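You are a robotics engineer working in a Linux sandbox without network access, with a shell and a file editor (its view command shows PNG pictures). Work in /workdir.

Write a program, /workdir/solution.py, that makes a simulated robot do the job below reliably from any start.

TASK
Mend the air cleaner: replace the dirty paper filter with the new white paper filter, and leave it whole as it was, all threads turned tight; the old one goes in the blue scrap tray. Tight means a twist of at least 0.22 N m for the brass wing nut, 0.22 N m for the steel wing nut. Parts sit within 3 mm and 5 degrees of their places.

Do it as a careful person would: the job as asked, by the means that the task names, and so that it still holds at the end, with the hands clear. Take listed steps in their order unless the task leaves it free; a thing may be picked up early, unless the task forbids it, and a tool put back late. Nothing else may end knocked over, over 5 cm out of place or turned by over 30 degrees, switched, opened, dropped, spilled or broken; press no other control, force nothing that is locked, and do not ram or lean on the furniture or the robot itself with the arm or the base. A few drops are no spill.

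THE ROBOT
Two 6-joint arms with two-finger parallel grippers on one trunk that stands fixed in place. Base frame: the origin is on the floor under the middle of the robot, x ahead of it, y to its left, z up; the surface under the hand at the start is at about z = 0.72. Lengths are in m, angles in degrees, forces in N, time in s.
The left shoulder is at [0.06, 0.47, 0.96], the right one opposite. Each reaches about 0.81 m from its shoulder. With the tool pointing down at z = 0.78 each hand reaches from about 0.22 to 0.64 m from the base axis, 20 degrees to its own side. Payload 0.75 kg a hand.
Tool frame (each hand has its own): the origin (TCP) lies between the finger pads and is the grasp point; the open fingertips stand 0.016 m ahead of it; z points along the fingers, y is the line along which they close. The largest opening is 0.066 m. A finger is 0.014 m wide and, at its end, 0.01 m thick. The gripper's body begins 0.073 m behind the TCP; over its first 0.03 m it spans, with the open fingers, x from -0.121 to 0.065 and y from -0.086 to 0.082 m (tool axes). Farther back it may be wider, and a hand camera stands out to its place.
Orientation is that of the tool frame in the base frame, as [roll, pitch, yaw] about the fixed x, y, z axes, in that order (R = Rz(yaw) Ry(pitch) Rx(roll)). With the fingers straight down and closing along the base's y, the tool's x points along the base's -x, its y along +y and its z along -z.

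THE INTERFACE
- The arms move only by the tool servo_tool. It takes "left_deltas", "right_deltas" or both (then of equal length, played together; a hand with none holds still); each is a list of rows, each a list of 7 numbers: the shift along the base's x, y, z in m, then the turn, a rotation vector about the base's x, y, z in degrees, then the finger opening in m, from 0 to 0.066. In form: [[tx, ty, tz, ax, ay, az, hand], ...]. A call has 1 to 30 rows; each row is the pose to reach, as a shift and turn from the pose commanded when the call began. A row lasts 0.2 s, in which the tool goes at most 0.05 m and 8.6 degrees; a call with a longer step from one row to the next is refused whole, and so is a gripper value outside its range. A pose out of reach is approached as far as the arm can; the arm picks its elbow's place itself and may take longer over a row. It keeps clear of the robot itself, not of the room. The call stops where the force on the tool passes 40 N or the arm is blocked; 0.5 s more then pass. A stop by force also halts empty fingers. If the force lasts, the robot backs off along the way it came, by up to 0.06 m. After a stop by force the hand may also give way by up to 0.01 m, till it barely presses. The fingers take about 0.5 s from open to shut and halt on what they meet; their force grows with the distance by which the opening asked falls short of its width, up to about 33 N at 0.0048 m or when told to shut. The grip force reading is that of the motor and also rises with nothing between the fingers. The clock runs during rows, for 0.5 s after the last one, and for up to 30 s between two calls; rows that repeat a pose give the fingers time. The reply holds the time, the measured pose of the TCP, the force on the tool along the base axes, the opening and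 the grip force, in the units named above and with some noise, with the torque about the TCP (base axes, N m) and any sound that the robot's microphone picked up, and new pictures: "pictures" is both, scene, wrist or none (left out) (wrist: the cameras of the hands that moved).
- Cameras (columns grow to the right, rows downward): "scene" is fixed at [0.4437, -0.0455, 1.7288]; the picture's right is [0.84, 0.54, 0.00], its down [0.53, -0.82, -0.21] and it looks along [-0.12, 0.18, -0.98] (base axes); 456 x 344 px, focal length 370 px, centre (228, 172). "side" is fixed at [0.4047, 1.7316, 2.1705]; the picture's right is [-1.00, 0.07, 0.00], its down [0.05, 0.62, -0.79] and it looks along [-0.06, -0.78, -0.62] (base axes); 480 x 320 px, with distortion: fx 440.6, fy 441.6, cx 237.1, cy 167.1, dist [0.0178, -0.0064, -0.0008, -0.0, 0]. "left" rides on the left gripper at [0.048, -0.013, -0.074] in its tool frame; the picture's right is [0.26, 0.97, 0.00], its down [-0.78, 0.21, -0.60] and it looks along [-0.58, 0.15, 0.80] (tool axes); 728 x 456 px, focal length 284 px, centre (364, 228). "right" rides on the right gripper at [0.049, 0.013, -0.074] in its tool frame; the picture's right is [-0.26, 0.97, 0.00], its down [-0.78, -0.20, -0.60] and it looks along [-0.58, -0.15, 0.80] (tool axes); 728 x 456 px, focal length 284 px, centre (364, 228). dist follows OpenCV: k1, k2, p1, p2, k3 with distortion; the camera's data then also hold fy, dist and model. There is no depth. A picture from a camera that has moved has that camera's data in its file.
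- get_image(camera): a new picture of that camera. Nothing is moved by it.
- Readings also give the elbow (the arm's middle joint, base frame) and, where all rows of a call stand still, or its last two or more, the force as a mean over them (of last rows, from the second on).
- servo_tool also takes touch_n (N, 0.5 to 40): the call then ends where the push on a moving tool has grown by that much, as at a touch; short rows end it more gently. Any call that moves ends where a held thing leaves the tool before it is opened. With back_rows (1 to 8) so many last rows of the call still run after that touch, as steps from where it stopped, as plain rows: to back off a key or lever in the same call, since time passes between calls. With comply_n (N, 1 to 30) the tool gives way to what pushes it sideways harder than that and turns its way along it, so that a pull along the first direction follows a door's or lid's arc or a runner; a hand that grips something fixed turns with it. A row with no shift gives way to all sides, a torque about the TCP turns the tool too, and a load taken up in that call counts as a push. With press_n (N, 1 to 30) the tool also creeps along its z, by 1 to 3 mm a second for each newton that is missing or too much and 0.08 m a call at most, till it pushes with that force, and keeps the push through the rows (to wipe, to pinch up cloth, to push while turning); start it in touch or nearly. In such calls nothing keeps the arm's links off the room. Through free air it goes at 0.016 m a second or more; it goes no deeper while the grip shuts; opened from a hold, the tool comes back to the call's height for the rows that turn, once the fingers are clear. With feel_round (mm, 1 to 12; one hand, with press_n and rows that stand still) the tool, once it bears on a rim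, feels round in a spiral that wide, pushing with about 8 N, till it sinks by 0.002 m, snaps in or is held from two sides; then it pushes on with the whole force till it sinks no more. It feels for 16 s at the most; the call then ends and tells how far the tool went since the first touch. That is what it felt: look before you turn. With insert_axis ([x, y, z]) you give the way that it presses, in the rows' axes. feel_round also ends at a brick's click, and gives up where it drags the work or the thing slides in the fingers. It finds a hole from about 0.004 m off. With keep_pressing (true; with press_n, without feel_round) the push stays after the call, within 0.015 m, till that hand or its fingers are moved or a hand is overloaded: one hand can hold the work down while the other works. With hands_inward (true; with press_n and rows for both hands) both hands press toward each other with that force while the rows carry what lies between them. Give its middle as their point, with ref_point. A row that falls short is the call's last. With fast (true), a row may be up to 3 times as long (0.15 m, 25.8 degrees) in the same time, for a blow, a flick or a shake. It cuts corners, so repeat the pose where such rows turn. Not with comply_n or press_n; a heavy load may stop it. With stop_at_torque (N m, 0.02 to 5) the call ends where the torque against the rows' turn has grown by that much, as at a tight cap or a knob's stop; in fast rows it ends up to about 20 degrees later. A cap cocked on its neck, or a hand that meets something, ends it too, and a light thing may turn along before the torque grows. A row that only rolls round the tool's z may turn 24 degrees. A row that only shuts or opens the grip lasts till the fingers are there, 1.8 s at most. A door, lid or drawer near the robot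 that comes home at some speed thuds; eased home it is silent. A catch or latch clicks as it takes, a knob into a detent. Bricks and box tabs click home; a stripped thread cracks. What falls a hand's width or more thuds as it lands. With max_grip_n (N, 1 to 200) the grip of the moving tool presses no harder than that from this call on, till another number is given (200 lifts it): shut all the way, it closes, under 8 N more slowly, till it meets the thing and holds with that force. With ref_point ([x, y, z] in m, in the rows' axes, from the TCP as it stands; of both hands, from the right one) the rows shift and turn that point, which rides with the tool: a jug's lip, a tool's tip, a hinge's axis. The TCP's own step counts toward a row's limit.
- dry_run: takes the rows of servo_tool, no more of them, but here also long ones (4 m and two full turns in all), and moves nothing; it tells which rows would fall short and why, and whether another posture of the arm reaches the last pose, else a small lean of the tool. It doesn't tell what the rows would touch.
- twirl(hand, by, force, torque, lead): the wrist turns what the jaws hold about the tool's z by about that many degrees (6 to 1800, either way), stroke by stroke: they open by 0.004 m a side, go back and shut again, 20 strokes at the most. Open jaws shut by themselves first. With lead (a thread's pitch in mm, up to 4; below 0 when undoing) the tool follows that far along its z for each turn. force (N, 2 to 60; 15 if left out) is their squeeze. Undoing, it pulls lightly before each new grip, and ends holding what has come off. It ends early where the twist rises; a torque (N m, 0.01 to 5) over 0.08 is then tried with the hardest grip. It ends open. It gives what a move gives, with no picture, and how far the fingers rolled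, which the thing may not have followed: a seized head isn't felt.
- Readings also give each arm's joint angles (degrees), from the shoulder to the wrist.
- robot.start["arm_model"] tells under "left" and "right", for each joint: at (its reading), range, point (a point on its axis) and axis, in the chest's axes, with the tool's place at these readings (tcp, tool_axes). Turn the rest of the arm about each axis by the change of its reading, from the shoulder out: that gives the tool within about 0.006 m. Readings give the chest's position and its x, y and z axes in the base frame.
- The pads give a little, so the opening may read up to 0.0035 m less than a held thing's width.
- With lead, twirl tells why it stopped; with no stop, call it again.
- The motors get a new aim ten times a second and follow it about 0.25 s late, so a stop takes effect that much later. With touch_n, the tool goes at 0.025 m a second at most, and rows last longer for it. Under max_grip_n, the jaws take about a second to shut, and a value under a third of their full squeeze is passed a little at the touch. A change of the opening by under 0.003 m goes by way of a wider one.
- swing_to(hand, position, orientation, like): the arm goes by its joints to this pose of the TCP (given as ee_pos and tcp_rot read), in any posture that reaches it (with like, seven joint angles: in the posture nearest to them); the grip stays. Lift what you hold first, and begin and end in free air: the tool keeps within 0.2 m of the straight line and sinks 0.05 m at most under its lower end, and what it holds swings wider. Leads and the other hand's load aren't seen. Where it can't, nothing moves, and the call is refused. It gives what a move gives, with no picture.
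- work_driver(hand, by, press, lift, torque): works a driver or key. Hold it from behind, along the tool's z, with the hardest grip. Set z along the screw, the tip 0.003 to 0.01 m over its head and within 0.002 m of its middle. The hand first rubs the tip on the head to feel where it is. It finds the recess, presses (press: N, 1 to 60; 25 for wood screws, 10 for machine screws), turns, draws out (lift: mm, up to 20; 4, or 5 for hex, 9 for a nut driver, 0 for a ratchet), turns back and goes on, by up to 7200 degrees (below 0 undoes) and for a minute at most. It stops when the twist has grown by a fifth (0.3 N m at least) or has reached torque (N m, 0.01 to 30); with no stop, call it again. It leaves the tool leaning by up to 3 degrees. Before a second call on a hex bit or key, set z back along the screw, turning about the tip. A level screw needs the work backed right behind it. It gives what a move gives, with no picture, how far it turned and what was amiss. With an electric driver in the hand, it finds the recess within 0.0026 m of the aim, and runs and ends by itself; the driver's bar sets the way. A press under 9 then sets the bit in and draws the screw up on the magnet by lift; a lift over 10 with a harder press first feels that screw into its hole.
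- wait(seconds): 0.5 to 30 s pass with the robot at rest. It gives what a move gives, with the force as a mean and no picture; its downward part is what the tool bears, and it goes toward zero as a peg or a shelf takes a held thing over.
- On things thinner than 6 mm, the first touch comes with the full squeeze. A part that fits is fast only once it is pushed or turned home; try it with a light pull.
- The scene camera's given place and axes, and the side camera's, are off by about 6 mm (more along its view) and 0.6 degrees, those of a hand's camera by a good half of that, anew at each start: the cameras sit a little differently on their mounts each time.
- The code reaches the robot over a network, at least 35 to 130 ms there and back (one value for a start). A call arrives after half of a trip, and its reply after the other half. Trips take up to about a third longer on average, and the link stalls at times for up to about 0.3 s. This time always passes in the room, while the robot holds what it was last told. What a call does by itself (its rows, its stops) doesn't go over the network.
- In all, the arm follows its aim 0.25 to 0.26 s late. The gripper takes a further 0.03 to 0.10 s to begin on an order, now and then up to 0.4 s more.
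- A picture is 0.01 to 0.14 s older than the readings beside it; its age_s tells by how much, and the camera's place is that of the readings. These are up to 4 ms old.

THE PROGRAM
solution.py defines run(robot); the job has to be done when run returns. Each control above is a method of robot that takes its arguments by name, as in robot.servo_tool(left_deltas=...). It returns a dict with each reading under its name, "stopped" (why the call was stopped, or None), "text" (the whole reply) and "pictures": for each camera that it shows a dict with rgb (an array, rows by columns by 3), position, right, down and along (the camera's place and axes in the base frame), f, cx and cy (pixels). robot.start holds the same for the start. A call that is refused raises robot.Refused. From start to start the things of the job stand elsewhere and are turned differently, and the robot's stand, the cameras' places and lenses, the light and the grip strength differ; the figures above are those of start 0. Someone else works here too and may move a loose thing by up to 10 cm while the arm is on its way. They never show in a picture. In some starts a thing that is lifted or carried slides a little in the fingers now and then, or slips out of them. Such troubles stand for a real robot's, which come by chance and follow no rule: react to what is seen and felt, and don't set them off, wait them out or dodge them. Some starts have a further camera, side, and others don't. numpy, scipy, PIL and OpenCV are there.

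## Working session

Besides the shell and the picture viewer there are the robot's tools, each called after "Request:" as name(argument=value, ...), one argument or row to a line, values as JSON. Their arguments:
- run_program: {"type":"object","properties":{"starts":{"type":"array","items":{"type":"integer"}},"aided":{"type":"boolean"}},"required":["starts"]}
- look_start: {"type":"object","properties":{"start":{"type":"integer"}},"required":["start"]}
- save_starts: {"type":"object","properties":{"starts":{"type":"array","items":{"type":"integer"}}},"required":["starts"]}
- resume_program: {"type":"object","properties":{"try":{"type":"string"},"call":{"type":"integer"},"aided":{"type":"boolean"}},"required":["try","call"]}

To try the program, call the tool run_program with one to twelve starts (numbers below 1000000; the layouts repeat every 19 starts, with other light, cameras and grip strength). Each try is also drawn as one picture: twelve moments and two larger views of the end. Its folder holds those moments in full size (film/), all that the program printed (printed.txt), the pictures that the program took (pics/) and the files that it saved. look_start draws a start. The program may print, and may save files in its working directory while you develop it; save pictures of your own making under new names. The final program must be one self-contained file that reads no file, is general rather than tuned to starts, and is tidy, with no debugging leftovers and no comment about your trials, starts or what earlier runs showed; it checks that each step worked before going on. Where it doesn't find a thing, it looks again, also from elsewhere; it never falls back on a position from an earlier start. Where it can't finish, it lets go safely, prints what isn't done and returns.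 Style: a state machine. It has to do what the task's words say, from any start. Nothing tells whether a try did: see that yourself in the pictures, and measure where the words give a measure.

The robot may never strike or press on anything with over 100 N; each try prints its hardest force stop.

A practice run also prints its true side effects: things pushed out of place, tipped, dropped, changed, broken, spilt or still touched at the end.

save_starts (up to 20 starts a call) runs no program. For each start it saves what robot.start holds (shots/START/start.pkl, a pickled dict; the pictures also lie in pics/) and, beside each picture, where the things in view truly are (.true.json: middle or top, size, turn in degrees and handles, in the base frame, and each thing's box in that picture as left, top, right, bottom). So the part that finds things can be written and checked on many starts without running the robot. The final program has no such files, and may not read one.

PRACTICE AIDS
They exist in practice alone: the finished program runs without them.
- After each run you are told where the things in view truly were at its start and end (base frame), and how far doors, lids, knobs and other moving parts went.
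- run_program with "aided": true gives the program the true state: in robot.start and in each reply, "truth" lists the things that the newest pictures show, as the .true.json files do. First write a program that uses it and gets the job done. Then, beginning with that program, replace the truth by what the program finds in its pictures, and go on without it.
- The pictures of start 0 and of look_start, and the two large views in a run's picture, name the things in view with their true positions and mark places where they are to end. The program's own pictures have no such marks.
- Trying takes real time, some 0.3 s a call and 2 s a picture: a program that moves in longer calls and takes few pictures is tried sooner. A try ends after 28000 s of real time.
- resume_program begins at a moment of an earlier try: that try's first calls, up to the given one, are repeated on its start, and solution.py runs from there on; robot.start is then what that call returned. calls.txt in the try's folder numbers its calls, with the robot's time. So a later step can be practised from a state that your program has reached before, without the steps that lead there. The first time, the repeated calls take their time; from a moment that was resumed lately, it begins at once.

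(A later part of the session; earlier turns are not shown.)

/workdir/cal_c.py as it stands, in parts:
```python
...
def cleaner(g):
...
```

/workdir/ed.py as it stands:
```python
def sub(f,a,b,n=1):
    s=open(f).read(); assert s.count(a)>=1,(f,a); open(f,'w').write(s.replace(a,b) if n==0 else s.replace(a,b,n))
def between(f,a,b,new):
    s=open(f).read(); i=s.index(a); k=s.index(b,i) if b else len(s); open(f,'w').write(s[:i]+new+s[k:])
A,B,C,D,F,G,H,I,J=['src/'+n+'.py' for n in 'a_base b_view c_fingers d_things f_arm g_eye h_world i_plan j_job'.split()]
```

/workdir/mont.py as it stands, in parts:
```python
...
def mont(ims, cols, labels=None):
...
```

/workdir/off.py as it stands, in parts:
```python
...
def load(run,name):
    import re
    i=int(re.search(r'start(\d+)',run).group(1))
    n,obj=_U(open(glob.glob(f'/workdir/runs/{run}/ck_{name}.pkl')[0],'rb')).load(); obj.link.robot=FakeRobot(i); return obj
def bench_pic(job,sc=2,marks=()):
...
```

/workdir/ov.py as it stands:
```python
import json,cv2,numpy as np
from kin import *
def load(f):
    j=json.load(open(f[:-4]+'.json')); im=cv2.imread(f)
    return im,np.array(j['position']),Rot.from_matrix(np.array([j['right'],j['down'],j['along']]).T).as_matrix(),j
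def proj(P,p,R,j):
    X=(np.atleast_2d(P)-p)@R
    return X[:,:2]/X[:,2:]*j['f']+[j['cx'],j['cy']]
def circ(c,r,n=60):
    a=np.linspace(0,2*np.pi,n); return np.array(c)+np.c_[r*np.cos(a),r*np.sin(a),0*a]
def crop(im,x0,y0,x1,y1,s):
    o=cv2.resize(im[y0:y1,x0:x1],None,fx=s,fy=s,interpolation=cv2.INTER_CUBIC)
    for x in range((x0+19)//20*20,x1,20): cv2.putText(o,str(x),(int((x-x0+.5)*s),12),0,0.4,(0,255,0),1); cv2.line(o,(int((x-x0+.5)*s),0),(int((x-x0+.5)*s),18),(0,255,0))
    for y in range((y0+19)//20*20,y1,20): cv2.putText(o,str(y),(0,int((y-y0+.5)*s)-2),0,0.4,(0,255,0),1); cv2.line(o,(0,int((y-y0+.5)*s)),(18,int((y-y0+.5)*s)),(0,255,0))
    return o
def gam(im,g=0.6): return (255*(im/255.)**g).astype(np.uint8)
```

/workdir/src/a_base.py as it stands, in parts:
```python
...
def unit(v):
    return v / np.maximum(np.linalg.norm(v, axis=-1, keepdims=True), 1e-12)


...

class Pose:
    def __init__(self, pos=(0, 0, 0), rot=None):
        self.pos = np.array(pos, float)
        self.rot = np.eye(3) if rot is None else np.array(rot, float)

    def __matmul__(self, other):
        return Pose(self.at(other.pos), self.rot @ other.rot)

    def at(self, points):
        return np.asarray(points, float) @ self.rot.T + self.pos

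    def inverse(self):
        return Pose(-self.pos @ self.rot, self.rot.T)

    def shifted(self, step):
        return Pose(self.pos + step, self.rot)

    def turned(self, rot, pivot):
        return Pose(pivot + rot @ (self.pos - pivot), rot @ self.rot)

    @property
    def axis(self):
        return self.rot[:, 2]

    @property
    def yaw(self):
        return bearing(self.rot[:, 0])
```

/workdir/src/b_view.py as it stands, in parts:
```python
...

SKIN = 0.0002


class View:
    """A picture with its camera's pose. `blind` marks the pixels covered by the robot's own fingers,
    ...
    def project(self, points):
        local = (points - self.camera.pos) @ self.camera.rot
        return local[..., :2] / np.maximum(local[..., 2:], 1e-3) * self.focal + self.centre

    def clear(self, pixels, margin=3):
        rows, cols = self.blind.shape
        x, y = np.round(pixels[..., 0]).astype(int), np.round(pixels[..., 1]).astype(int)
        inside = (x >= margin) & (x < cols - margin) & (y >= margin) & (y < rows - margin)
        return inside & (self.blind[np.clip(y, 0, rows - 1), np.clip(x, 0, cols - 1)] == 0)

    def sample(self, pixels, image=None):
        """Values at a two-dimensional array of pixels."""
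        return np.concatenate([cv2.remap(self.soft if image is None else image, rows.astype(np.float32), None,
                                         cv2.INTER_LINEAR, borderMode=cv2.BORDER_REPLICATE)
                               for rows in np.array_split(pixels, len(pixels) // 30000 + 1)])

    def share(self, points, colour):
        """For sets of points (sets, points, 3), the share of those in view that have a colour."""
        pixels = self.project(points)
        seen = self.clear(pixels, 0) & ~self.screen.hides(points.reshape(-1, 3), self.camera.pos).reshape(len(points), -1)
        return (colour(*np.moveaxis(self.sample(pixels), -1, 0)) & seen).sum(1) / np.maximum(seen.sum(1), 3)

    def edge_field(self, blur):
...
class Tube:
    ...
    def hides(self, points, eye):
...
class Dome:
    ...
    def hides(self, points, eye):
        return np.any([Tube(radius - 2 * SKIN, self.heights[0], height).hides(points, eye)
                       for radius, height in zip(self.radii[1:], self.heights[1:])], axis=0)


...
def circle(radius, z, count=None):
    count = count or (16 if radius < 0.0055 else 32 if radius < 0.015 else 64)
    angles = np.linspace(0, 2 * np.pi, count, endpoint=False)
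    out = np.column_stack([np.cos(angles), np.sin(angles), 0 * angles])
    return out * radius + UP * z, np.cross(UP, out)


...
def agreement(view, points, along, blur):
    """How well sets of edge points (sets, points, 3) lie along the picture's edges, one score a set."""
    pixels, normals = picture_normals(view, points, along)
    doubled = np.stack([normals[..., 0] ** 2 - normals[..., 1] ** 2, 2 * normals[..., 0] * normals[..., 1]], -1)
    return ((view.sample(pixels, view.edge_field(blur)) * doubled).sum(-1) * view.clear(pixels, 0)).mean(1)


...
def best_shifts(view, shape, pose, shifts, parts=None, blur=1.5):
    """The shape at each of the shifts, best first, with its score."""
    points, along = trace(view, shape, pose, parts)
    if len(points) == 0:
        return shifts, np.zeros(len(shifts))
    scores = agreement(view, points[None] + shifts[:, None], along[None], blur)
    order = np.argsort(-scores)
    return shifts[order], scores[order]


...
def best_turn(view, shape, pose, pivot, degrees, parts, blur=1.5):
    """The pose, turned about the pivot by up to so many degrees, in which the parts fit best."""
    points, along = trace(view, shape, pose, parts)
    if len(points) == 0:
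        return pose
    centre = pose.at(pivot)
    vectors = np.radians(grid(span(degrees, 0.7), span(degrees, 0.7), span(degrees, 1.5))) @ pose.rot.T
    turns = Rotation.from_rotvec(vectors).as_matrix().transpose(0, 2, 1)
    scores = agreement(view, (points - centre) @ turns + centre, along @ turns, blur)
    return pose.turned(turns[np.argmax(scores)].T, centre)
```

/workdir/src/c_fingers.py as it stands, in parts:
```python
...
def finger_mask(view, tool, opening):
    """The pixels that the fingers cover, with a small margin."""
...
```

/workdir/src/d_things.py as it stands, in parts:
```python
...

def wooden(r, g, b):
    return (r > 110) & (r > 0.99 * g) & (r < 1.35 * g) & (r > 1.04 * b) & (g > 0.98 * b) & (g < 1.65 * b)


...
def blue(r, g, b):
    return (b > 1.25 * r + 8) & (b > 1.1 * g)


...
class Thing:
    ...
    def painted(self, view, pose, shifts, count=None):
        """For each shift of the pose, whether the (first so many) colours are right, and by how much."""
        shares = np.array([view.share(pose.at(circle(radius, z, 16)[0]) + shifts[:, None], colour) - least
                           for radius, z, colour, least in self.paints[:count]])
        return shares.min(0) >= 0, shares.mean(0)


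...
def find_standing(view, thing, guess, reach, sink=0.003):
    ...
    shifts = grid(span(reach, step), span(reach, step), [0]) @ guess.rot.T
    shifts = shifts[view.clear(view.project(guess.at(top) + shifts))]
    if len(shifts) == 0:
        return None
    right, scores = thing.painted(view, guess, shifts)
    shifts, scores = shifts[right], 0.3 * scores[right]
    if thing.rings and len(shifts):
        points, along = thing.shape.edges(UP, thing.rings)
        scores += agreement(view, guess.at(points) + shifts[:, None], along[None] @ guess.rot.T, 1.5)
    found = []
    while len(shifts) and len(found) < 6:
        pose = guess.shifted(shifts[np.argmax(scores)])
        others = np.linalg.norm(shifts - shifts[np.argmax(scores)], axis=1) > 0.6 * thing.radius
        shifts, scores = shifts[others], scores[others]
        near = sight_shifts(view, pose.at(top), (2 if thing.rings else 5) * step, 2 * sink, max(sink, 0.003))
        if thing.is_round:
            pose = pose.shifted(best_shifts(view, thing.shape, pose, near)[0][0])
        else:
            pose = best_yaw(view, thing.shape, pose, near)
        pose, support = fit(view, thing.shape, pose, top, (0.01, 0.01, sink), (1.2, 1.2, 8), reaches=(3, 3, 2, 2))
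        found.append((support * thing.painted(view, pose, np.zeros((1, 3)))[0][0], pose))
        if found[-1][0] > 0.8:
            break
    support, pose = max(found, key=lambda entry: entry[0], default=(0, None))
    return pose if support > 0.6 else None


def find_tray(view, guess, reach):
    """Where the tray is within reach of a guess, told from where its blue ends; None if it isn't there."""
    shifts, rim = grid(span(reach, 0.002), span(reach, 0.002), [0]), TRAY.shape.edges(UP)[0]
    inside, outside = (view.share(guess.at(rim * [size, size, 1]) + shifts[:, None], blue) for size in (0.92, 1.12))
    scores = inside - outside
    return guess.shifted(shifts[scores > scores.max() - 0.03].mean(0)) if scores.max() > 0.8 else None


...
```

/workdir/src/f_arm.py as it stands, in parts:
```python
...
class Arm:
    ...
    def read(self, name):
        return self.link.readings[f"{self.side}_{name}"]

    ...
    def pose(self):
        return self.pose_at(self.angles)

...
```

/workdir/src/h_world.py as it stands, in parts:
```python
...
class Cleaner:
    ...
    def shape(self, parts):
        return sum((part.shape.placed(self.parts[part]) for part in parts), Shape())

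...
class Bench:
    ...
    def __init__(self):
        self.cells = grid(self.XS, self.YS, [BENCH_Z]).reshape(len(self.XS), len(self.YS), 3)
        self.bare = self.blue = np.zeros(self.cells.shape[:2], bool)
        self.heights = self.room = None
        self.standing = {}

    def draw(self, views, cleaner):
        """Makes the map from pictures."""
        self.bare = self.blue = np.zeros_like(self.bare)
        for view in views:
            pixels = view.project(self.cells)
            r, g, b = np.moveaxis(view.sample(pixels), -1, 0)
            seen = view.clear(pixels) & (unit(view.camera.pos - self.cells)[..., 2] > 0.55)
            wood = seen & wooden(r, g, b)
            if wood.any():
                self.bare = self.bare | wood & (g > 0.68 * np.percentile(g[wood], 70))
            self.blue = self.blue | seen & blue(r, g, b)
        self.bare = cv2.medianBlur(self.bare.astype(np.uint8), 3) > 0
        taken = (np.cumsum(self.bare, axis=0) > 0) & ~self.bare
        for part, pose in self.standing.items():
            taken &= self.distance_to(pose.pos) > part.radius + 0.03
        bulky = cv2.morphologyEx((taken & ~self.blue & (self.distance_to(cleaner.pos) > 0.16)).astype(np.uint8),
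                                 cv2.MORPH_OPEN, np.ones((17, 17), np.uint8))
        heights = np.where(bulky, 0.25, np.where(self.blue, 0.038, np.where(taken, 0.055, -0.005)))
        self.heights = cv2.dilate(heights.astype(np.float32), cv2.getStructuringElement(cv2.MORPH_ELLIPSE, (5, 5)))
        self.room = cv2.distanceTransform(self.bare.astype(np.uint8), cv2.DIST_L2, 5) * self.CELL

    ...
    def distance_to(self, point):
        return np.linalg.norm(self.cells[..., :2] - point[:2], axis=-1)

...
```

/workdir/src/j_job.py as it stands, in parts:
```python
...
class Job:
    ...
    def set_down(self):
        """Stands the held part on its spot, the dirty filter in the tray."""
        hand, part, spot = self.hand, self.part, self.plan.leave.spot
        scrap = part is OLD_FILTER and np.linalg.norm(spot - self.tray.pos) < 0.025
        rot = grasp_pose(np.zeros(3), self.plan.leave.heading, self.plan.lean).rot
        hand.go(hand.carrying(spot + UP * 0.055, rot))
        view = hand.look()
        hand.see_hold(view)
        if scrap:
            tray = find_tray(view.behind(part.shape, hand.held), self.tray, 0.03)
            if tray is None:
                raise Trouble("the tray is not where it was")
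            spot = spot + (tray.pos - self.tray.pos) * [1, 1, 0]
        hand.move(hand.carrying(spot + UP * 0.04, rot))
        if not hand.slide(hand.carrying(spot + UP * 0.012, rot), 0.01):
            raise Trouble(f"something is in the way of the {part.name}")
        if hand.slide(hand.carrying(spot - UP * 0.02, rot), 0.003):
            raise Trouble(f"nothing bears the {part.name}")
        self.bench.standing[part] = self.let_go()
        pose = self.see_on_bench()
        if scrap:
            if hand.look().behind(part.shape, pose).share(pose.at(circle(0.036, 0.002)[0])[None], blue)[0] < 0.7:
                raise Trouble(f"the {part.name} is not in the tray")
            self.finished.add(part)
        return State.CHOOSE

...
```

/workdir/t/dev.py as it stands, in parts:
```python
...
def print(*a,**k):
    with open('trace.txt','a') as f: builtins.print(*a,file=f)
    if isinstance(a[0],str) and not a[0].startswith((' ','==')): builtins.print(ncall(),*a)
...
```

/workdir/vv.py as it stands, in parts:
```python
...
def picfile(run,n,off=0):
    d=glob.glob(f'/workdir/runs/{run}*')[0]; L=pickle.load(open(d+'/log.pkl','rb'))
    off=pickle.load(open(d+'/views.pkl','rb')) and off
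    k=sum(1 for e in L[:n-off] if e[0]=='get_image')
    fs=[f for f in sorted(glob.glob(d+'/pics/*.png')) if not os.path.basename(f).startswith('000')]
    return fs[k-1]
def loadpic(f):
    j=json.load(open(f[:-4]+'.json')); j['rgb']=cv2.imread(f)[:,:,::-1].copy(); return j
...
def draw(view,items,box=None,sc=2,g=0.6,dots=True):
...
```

View /workdir/tmp/a.png

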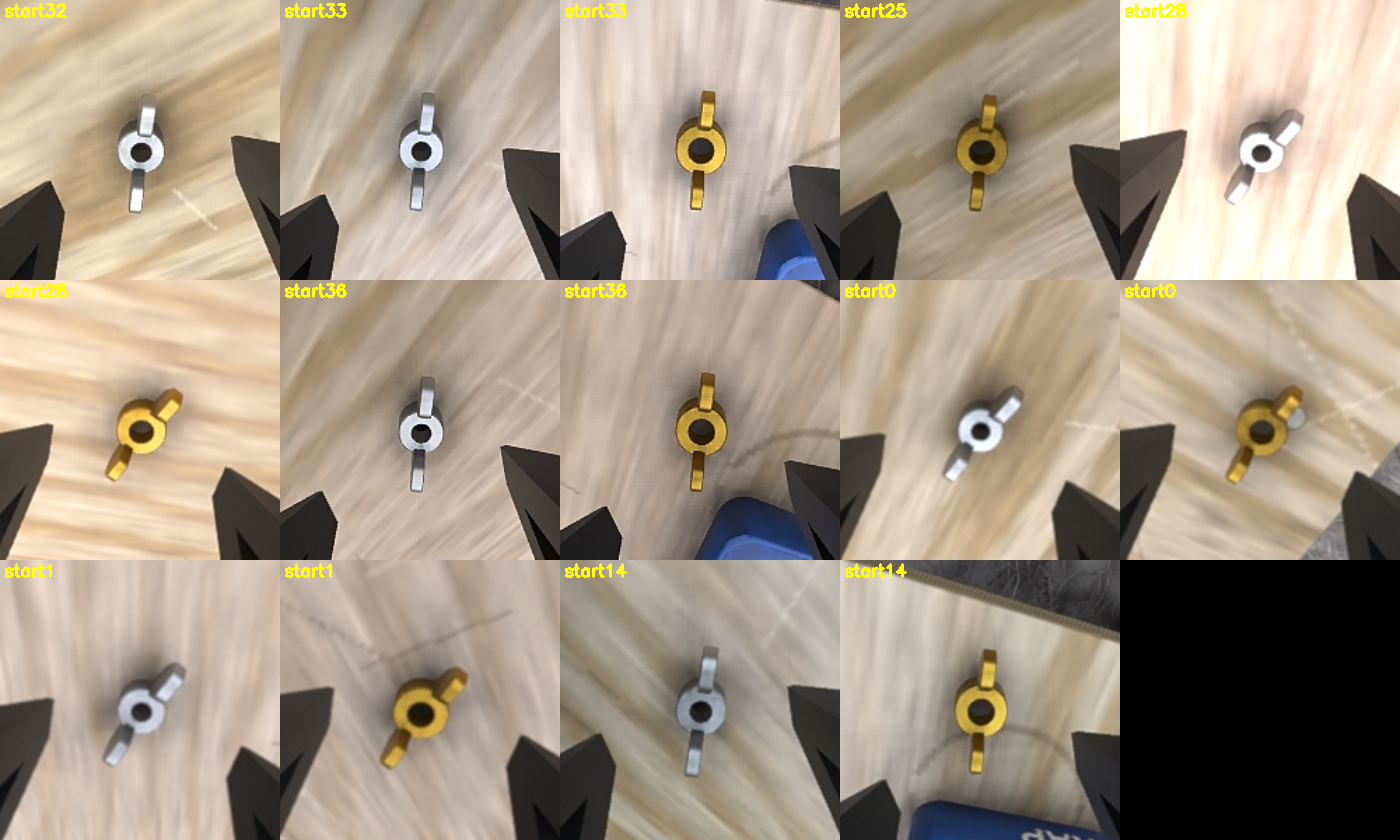

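```bash
cd /workdir; python3 - <<'E'
import pickle
for run,name in (('030_start25','steel'),('030_start28','cover')):
    L=pickle.load(open(f'runs/{run}/log.pkl','rb')); last=None
    for i,(n,k,o) in enumerate(L,1):
        for t in (o or {}).get('truth',[]):
            if name in t['name'] and (i>75 and name=='steel' or i>587):
                t={a:b for a,b in t.items() if a not in('box','boxes')}
                if t!=last and i<700: print(run,i,t); last=t; break
        if last: break
E
python3 - <<'E'
exec(open('/workdir/vv.py').read().split("if __name__")[0])
ims=[];lab=[]
for run,ns in (('030_start25',(3,80,84,86,90,92)),('030_start28',(3,592,596,598,602,604))):
    fs=sorted(glob.glob(f'runs/{run}/pics/*.png'))
    L=pickle.load(open(f'runs/{run}/log.pkl','rb'))
    idx=[i for i,e in enumerate(L,1) if e[0]=='get_image']
    print([ (i,L[i-1][1]['camera']) for i in idx if ns[1]-4<i<ns[-1]+2])
    for n in [3]+[i for i in idx if ns[1]-4<i<ns[-1]+2 and (L[i-1][1]['camera']=='scene' or L[i-1][1]['camera']==('right' if '25' in run else 'left'))][:1]+[84 if '25' in run else 602]:
        ims.append(cv2.imread(picfile(run,n))); lab.append(f'{run} {n}')
ims=[cv2.resize(i,None,fx=456/i.shape[0],fy=456/i.shape[0]) for i in ims]
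ims=[cv2.copyMakeBorder(i,0,0,0,max(0,728-i.shape[1]),0)[:456,:728] for i in ims]
cv2.imwrite('tmp/a.png',mont(ims,3,lab))
E
```

```text
030_start25 76 {'name': 'steel wing nut', 'centre': [0.532, -0.138, 0.775], 'size': [0.037, 0.015, 0.018], 'yaw': 64.0, 'tilt': 7, 'foot_top_z': [0.764, 0.786]}
030_start28 588 {'name': 'air cleaner cover', 'centre': [0.547, 0.178, 0.76], 'size': [0.081, 0.081, 0.102], 'yaw': 127.0, 'tilt': 90, 'foot_top_z': [0.704, 0.816]}
[(81, 'scene'), (83, 'right'), (84, 'right'), (86, 'right'), (89, 'left'), (90, 'left'), (92, 'left')]
[(593, 'scene'), (595, 'right'), (596, 'right'), (598, 'right'), (601, 'left'), (602, 'left'), (604, 'left')]
```

View /workdir/tmp/a.png

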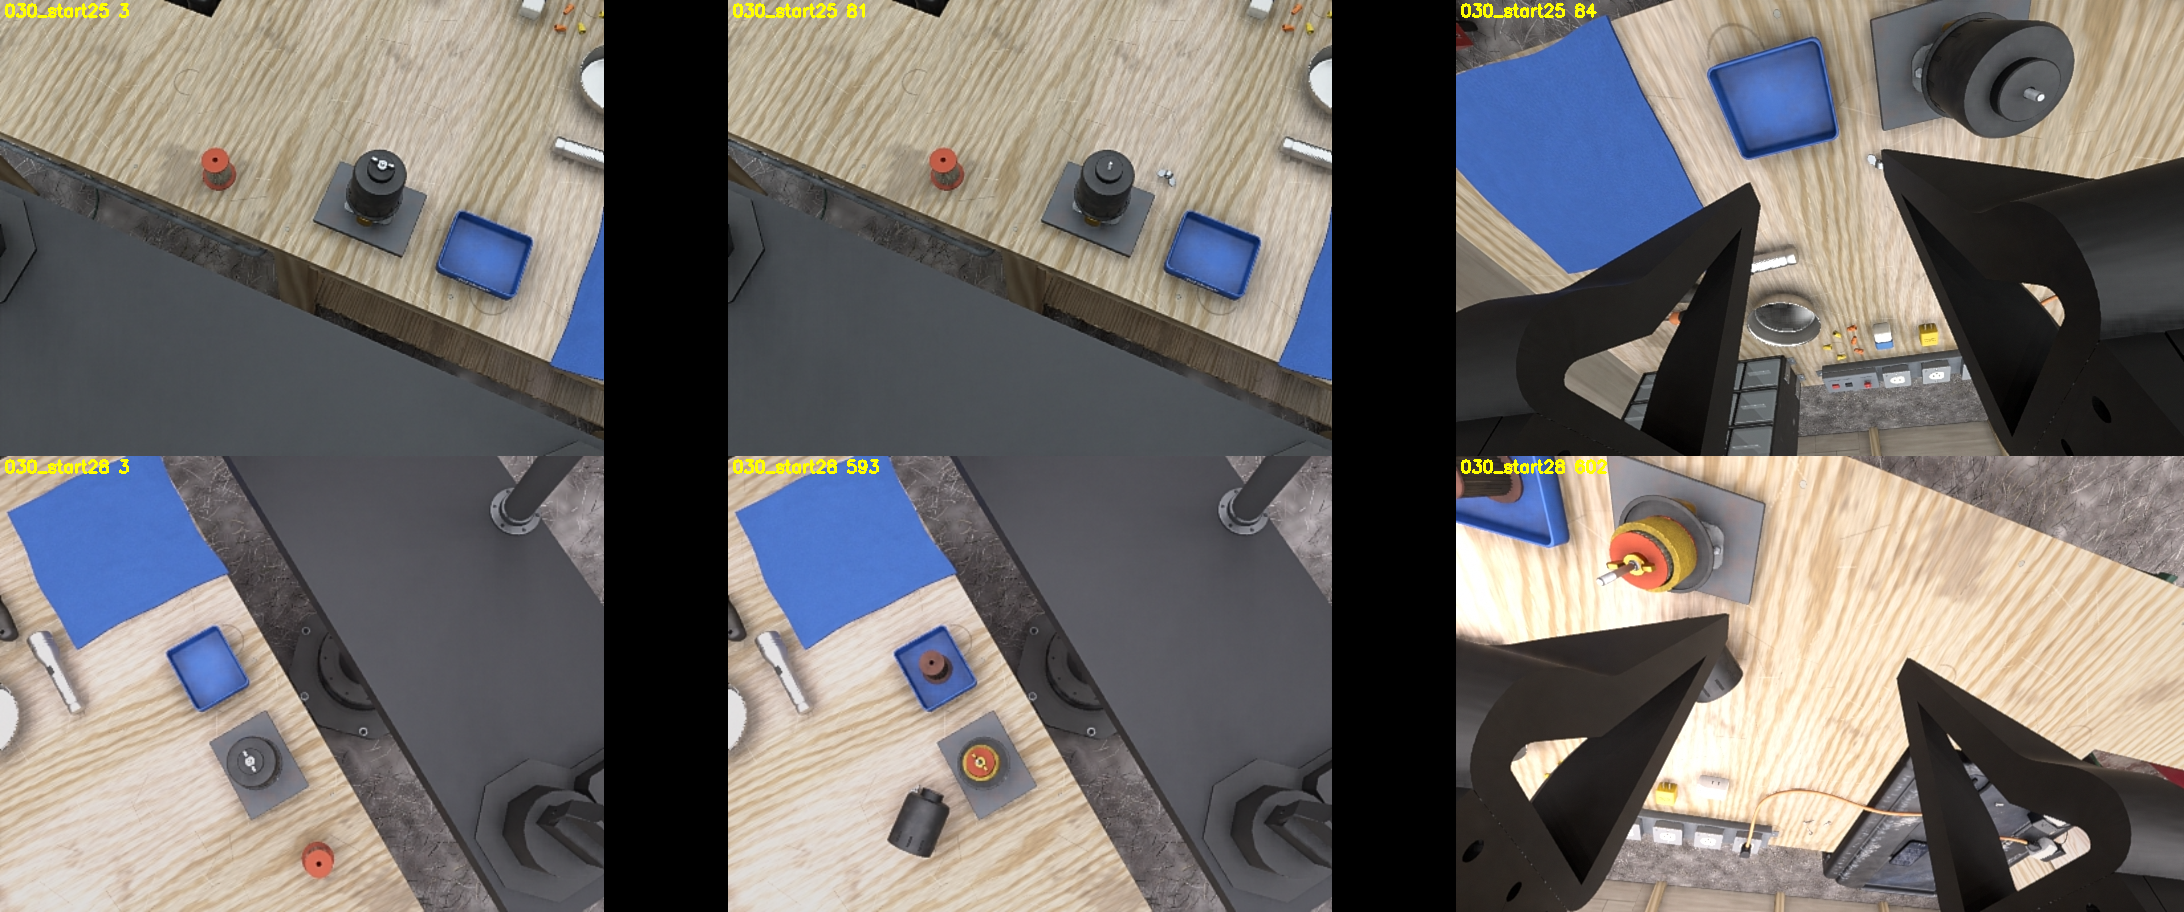

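```bash
cd /workdir; cat > t/zz.py <<'E'
import pickle,sys,glob,numpy as np
run=sys.argv[1]; a,b=int(sys.argv[2]),int(sys.argv[3]); side=sys.argv[4]
L=pickle.load(open(f'/workdir/runs/{run}/log.pkl','rb'))
for i,(n,k,o) in enumerate(L,1):
    if a<=i<=b and n=='servo_tool':
        r=k[side+'_deltas']; j=o[side+'_joint angles']
        print(i,len(r),(np.array(r[-1][:3])*1e3).round(1).tolist(),'z %.1f'%(o[side+'_ee_pos'][2]*1e3),'xy %.1f %.1f'%(o[side+'_ee_pos'][0]*1e3,o[side+'_ee_pos'][1]*1e3),'j',j[0],j[1],j[3],j[4],j[5],'F',o[side+'_contact_force'],'w',o[side+'_width'])
E
python3 t/zz.py 030_start36 27 60 right; python3 t/zz.py 030_start25 30 70 right
```

```text
30 2 [0.0, 0.0, 0.1] z 907.7 xy 407.7 -54.8 j 50.2 43.0 53.0 -0.4 85.5 F [7.9, 9.9, -0.8] w 0.0461
31 2 [-0.7, 0.6, 0.4] z 908.0 xy 407.7 -54.8 j 50.2 43.0 53.0 -0.4 85.4 F [2.1, 3.0, -3.4] w 0.0461
32 2 [-0.2, 0.1, 0.2] z 908.4 xy 408.1 -54.5 j 50.2 42.9 53.0 -0.4 85.3 F [10.7, 13.8, 1.4] w 0.0461
33 2 [0.0, 0.0, 0.0] z 908.2 xy 407.6 -54.3 j 50.2 42.9 53.2 -0.2 85.2 F [11.2, 13.9, 1.6] w 0.0135
34 1 [-0.4, -0.4, -10.9] z 908.3 xy 407.6 -54.3 j 50.2 42.8 53.2 -0.2 85.2 F [2.8, 2.3, 0.0] w 0.0135
35 6 [0.0, 0.0, 0.0] z 908.2 xy 407.4 -54.4 j 50.2 42.8 53.3 -0.3 85.1 F [10.5, 12.5, 7.3] w 0.0135
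36 13 [-0.1, -0.0, 0.4] z 909.2 xy 407.1 -54.3 j 50.2 42.8 53.2 -0.3 85.3 F [2.7, 1.5, 0.2] w 0.0135
37 9 [0.0, 0.0, 0.0] z 909.6 xy 407.8 -54.6 j 50.1 42.9 52.9 -0.2 85.5 F [5.7, 6.1, 6.2] w 0.0135
38 13 [0.1, -0.1, -0.2] z 907.5 xy 407.6 -54.5 j 50.1 42.9 53.3 -0.1 85.1 F [-4.4, -5.5, -0.5] w 0.0135
39 9 [0.0, 0.0, 0.0] z 908.2 xy 407.5 -54.4 j 50.2 43.0 53.0 -0.2 85.4 F [-4.9, -5.5, 0.4] w 0.0135
40 13 [-0.0, 0.0, 1.1] z 909.0 xy 407.1 -54.3 j 50.2 43.0 52.8 -0.1 85.6 F [-4.2, -3.6, 0.4] w 0.0135
41 9 [0.0, 0.0, 0.0] z 909.3 xy 408.0 -54.9 j 50.1 42.9 52.8 -0.1 85.6 F [4.6, 5.7, 3.2] w 0.0135
42 13 [0.1, -0.2, 0.7] z 911.2 xy 408.0 -55.0 j 50.1 42.8 52.6 -0.1 85.8 F [7.3, 9.1, 7.8] w 0.0135
43 9 [0.0, 0.0, 0.0] z 911.5 xy 407.1 -54.0 j 50.2 42.8 52.6 -0.2 85.8 F [-3.1, -2.5, -0.5] w 0.0135
44 13 [-0.2, 0.2, -0.5] z 910.6 xy 406.6 -53.7 j 50.3 42.8 52.8 -0.1 85.7 F [0.3, 1.6, 0.3] w 0.0135
45 9 [0.0, 0.0, 0.0] z 911.1 xy 408.4 -55.1 j 50.0 42.6 53.2 -0.2 85.3 F [8.2, 10.4, 9.1] w 0.0134
46 13 [0.3, -0.2, 0.1] z 911.9 xy 407.5 -54.5 j 50.2 42.6 52.9 -0.2 85.6 F [-5.9, -9.2, 0.0] w 0.0134
47 9 [0.0, 0.0, 0.0] z 912.4 xy 407.5 -54.6 j 50.2 42.6 52.7 -0.2 85.8 F [-12.2, -12.4, -0.5] w 0.0129
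48 13 [-0.1, -0.0, -0.4] z 913.3 xy 407.6 -54.4 j 50.1 42.7 52.6 0.0 85.9 F [-6.1, -7.1, -0.8] w 0.0128
49 9 [0.0, 0.0, 0.0] z 913.5 xy 407.7 -54.5 j 50.2 42.6 52.7 -0.3 85.9 F [7.0, 7.6, 9.3] w 0.0128
50 13 [0.0, 0.0, -0.8] z 912.0 xy 407.6 -54.7 j 50.1 42.5 53.1 -0.1 85.4 F [1.1, 0.7, 3.4] w 0.0128
51 9 [0.0, 0.0, 0.0] z 912.5 xy 407.2 -54.2 j 50.2 42.7 52.7 -0.2 85.8 F [-9.1, -10.2, 0.3] w 0.0128
52 13 [-0.1, 0.1, 0.2] z 910.8 xy 407.2 -54.2 j 50.2 42.7 53.0 -0.1 85.4 F [-3.9, -4.3, -0.7] w 0.0128
53 9 [0.0, 0.0, 0.0] z 911.3 xy 408.0 -54.5 j 50.2 42.6 53.0 -0.3 85.5 F [7.7, 8.5, 7.6] w 0.0128
54 13 [0.1, -0.0, 1.4] z 908.3 xy 407.2 -54.2 j 50.2 42.6 53.6 -0.1 84.9 F [7.3, 9.1, 2.1] w 0.0128
55 9 [0.0, 0.0, 0.0] z 909.3 xy 407.7 -54.6 j 50.2 42.8 53.0 -0.3 85.4 F [-5.2, -7.0, -5.1] w 0.0128
56 13 [-0.0, -0.0, 1.5] z 908.4 xy 407.1 -54.4 j 50.2 42.9 53.1 -0.1 85.3 F [-3.4, -3.9, -0.9] w 0.0129
57 9 [0.0, 0.0, 0.0] z 908.9 xy 407.6 -54.7 j 50.1 42.9 52.9 -0.2 85.5 F [2.6, 1.9, 0.5] w 0.0129
58 13 [-0.0, -0.1, 1.5] z 911.4 xy 407.4 -54.5 j 50.1 43.0 52.2 -0.1 86.3 F [-11.3, -12.7, -2.9] w 0.0128
59 9 [0.0, 0.0, 0.0] z 912.0 xy 407.5 -54.5 j 50.2 43.0 52.1 -0.2 86.4 F [-7.4, -8.6, -4.0] w 0.0128
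60 13 [-0.1, -0.0, 1.5] z 912.1 xy 406.9 -53.9 j 50.2 43.0 52.2 0.0 86.3 F [-4.7, -4.7, -0.3] w 0.0128
61 9 [0.0, 0.0, 0.0] z 912.4 xy 407.7 -55.1 j 50.1 43.0 52.2 -0.3 86.4 F [8.5, 8.9, 1.5] w 0.0128
62 13 [0.0, -0.2, 1.5] z 914.3 xy 407.3 -54.1 j 50.2 43.0 51.8 0.0 86.7 F [-1.1, -2.9, 0.0] w 0.0128
63 9 [0.0, 0.0, 0.0] z 914.2 xy 407.6 -54.2 j 50.1 42.9 51.9 -0.1 86.6 F [6.4, 6.9, 1.7] w 0.0128
64 13 [-0.0, 0.1, 0.7] z 913.6 xy 407.2 -54.5 j 50.1 42.8 52.2 -0.1 86.4 F [2.3, 3.3, 0.0] w 0.0129
65 9 [0.0, 0.0, 0.0] z 914.6 xy 407.3 -54.7 j 50.1 42.8 52.0 -0.1 86.7 F [-7.4, -7.4, -0.1] w 0.0129
66 13 [-0.1, -0.1, 0.4] z 915.6 xy 407.5 -54.2 j 50.1 42.8 51.8 -0.1 86.8 F [6.2, 7.6, 2.6] w 0.0129
67 9 [0.0, 0.0, 0.0] z 915.6 xy 407.1 -54.7 j 50.2 42.6 52.2 -0.2 86.5 F [9.0, 10.9, 4.2] w 0.0129
68 13 [-0.1, -0.0, -0.3] z 919.5 xy 407.8 -54.5 j 50.1 42.6 51.5 0.0 87.1 F [0.2, 0.9, 0.8] w 0.0127
69 5 [0.0, 0.0, 0.0] z 919.8 xy 407.1 -54.1 j 50.2 42.6 51.4 -0.1 87.2 F [5.7, 6.6, 2.1] w 0.0127Traceback (most recent call last):
  File "/workdir/t/zz.py", line 6, in <module>
    r=k[side+'_deltas']; j=o[side+'_joint angles']
      ~^^^^^^^^^^^^^^^^
KeyError: 'right_deltas'
```

```bash
cd /workdir; cp -r src old/src_030; python3 - <<'E'
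from ed import *
# memory: batches
sub(A,'''class Pose:''','''def in_batches(function, rows, size):
    return np.concatenate([function(batch) for batch in np.array_split(rows, len(rows) // size + 1)])


class Pose:''')
sub(B,'''        return np.concatenate([cv2.remap(self.soft if image is None else image, rows.astype(np.float32), None,
                                         cv2.INTER_LINEAR, borderMode=cv2.BORDER_REPLICATE)
                               for rows in np.array_split(pixels, len(pixels) // 30000 + 1)])
''','''        return cv2.remap(self.soft if image is None else image, pixels.astype(np.float32), None, cv2.INTER_LINEAR,
                         borderMode=cv2.BORDER_REPLICATE)
''')
sub(B,'''    def share(self, points, colour):
        """For sets of points (sets, points, 3), the share of those in view that have a colour."""
        pixels = self.project(points)
        seen = self.clear(pixels, 0) & ~self.screen.hides(points.reshape(-1, 3), self.camera.pos).reshape(len(points), -1)
        return (colour(*np.moveaxis(self.sample(pixels), -1, 0)) & seen).sum(1) / np.maximum(seen.sum(1), 3)
''','''    def share(self, points, shifts, colour):
        """For each shift of some points, the share of those in view that have a colour."""
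        def of_batch(batch):
            moved = points + batch[:, None]
            pixels, hidden = self.project(moved), self.screen.hides(moved.reshape(-1, 3), self.camera.pos)
            seen = self.clear(pixels, 0) & ~hidden.reshape(len(batch), -1)
            return (colour(*np.moveaxis(self.sample(pixels), -1, 0)) & seen).sum(1) / np.maximum(seen.sum(1), 3)
        return in_batches(of_batch, shifts, 4000)
''')
sub(B,'''    scores = agreement(view, points[None] + shifts[:, None], along[None], blur)
''','''    scores = in_batches(lambda batch: agreement(view, points + batch[:, None], along, blur), shifts, 300)
''')
sub(B,'''    scores = agreement(view, (points - centre) @ turns + centre, along @ turns, blur)
''','''    scores = in_batches(lambda batch: agreement(view, (points - centre) @ batch + centre, along @ batch, blur), turns, 300)
''')
sub(B,'''SKIN = 0.0002
''','''SKIN = 0.0002
NO_SHIFT = np.zeros((1, 3))
''')
sub(D,'''view.share(pose.at(circle(radius, z, 16)[0]) + shifts[:, None], colour)''','''view.share(pose.at(circle(radius, z, 16)[0]), shifts, colour)''')
sub(D,'''        scores += agreement(view, guess.at(points) + shifts[:, None], along[None] @ guess.rot.T, 1.5)
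''','''        points, along = guess.at(points), along @ guess.rot.T
        scores += in_batches(lambda batch: agreement(view, points + batch[:, None], along, 1.5), shifts, 500)
''')
sub(D,'np.zeros((1, 3))','NO_SHIFT',0)
sub(H,'np.zeros((1, 3))','NO_SHIFT',0)
sub(D,'''view.share(guess.at(rim * [size, size, 1]) + shifts[:, None], blue)''','''view.share(guess.at(rim * [size, size, 1]), shifts, blue)''')
sub(J,'''.share(pose.at(circle(0.036, 0.002)[0])[None], blue)''','''.share(pose.at(circle(0.036, 0.002)[0]), NO_SHIFT, blue)''')
# bench colours
sub(D,'''def wooden(r, g, b):
    return (r > 110) & (r > 0.99 * g) & (r < 1.35 * g) & (r > 1.04 * b) & (g > 0.98 * b) & (g < 1.65 * b)
''','''def glaring(r, g, b):
    return (r > 250) & (g > 240) & (b > 235)


def wooden(r, g, b):
    return (r > 110) & (r > 0.99 * g) & (r < 1.35 * g) & (r > 1.04 * b) & (g > 0.98 * b) & (g < 1.65 * b) | glaring(r, g, b)
''')
between(H,'''        self.bare = self.blue = np.zeros_like(self.bare)
        for view in views:''','''        taken = (np.cumsum''','''        bare, glare, other, self.blue = np.zeros((4, *self.cells.shape[:2]), bool)
        beside = np.abs(self.distance_to(cleaner.pos) - 0.14) < 0.03
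        for view in views:
            pixels = view.project(self.cells)
            r, g, b = np.moveaxis(view.sample(pixels), -1, 0)
            seen = view.clear(pixels) & (unit(view.camera.pos - self.cells)[..., 2] > 0.55)
            wood = seen & wooden(r, g, b)
            if (known := wood & (beside | bare)).any():
                wood &= g > 0.75 * np.percentile(g[known], 60)
                bare |= wood & ~glaring(r, g, b)
                glare |= wood
                other |= seen & ~wood
            self.blue |= seen & blue(r, g, b)
        self.bare = cv2.medianBlur((bare | glare & ~other).astype(np.uint8), 3) > 0
''')
sub(H,'''        self.bare = self.blue = np.zeros(self.cells.shape[:2], bool)
        self.heights = self.room = None
''','''        self.bare = self.blue = self.heights = self.room = None
''')
E
cat > t/mapt.py <<'E'
exec(open('/workdir/vv.py').read().split("if __name__")[0])
ims=[];lab=[]
for run in sys.argv[1:]:
    try: job=load(run,'12_CHOOSE')
    except Exception as e: print(run,e); continue
    L=pickle.load(open(f'runs/{run}/log.pkl','rb')); views=[]
    for i,(n,k,o) in enumerate(L[:12],1):
        if n=='get_image':
            v=View(loadpic(picfile(run,i)))
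            if k['camera']=='scene': v.camera=v.camera.shifted(job.scene_shift)
            else:
                h=[h for h in job.hands if h.side==k['camera']][0]
                job.link.readings.update(last); v.camera=h.pose@h.mount; v.blind=finger_mask(v,h.pose,0.066)
            views.append(v)
        else: last=o
    job.bench.draw(views,job.cleaner.pose); ims.append(bench_pic(job,1.5)); lab.append(run)
cv2.imwrite('tmp/a.png',mont(ims,3,lab))
E
python3 t/mapt.py 030_start{25,28,32,33,34,36} 029_start{0,1,14} 028_start{5,6} 027_start0
```

```text
Traceback (most recent call last):
  File "/workdir/t/mapt.py", line 10, in <module>
    if k['camera']=='scene': v.camera=v.camera.shifted(job.scene_shift)
                                                       ^^^^^^^^^^^^^^^
AttributeError: 'Job' object has no attribute 'scene_shift'
```

View /workdir/tmp/a.png

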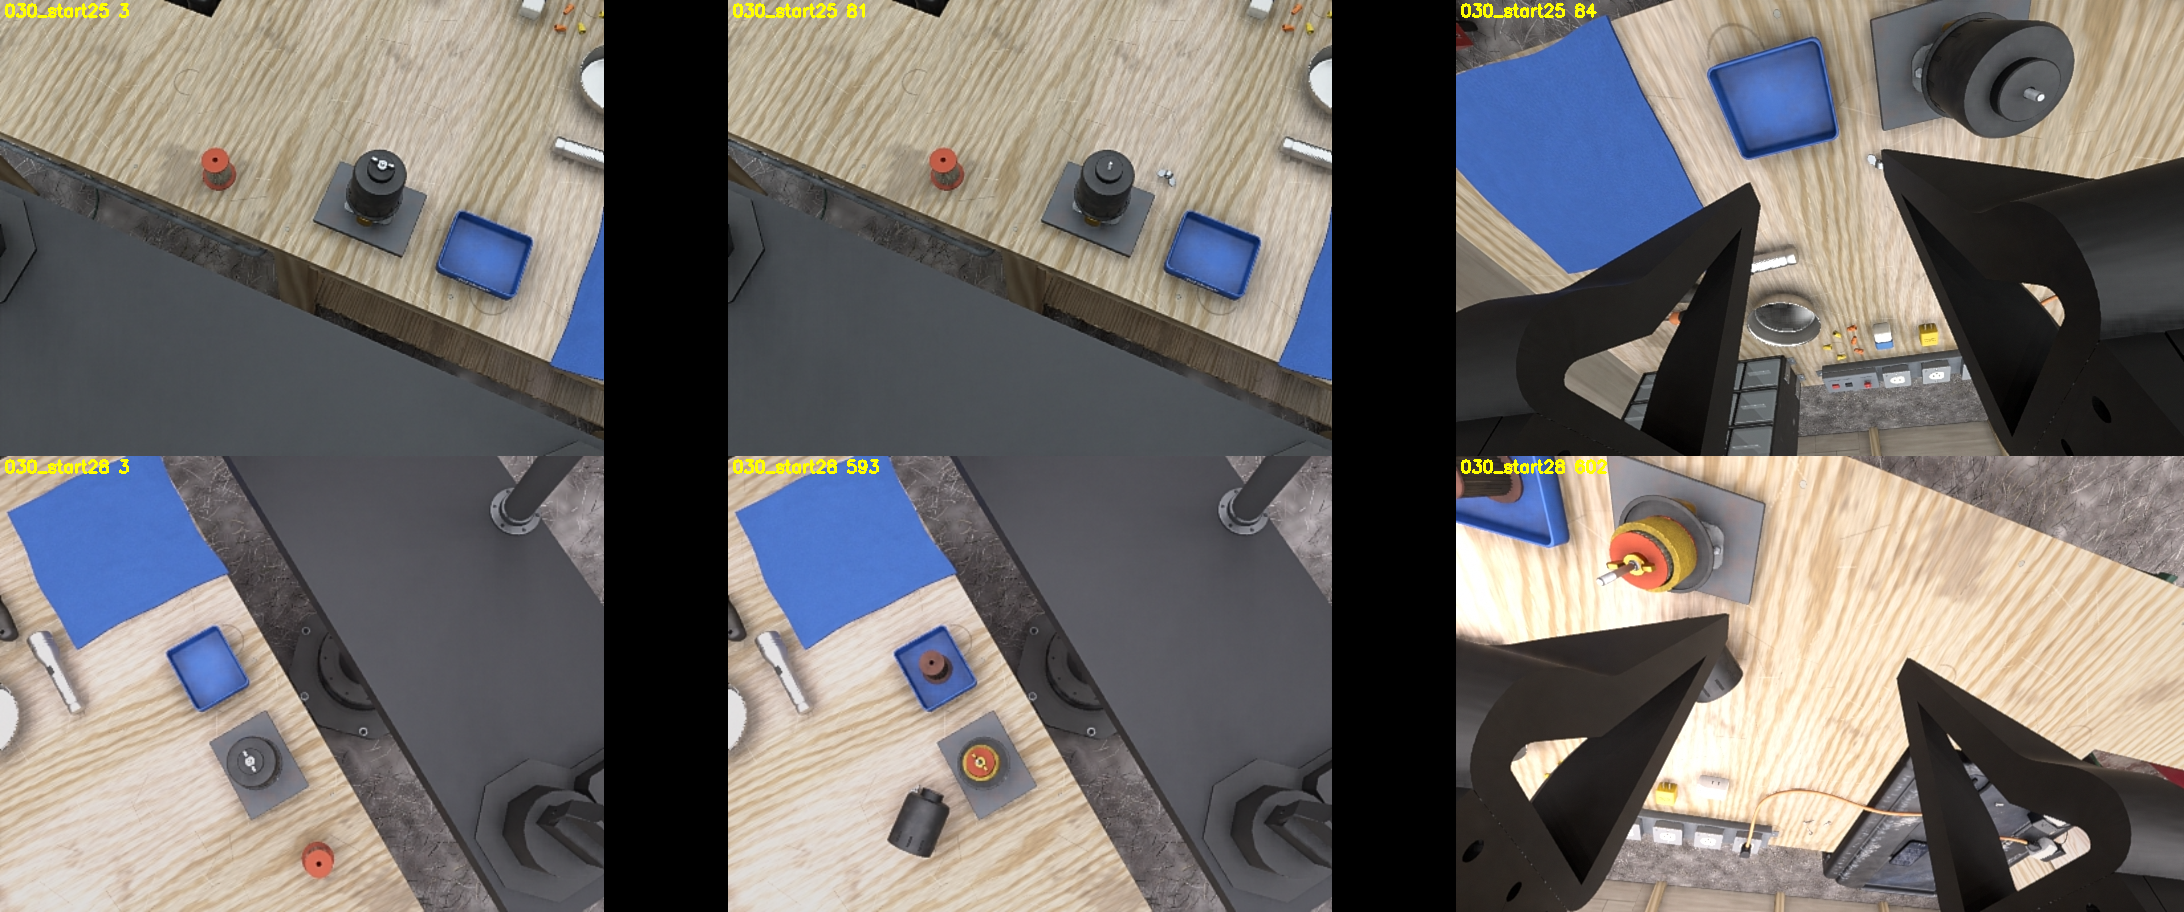

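```bash
cd /workdir; sed -i "s/shifted(job.scene_shift)/shifted(getattr(job,'scene_shift',np.zeros(3)))/" t/mapt.py; python3 t/mapt.py 030_start{25,28,32,33,34,36} 029_start{0,1,14} 028_start{5,6} 027_start0
```

```text
(no output)
```

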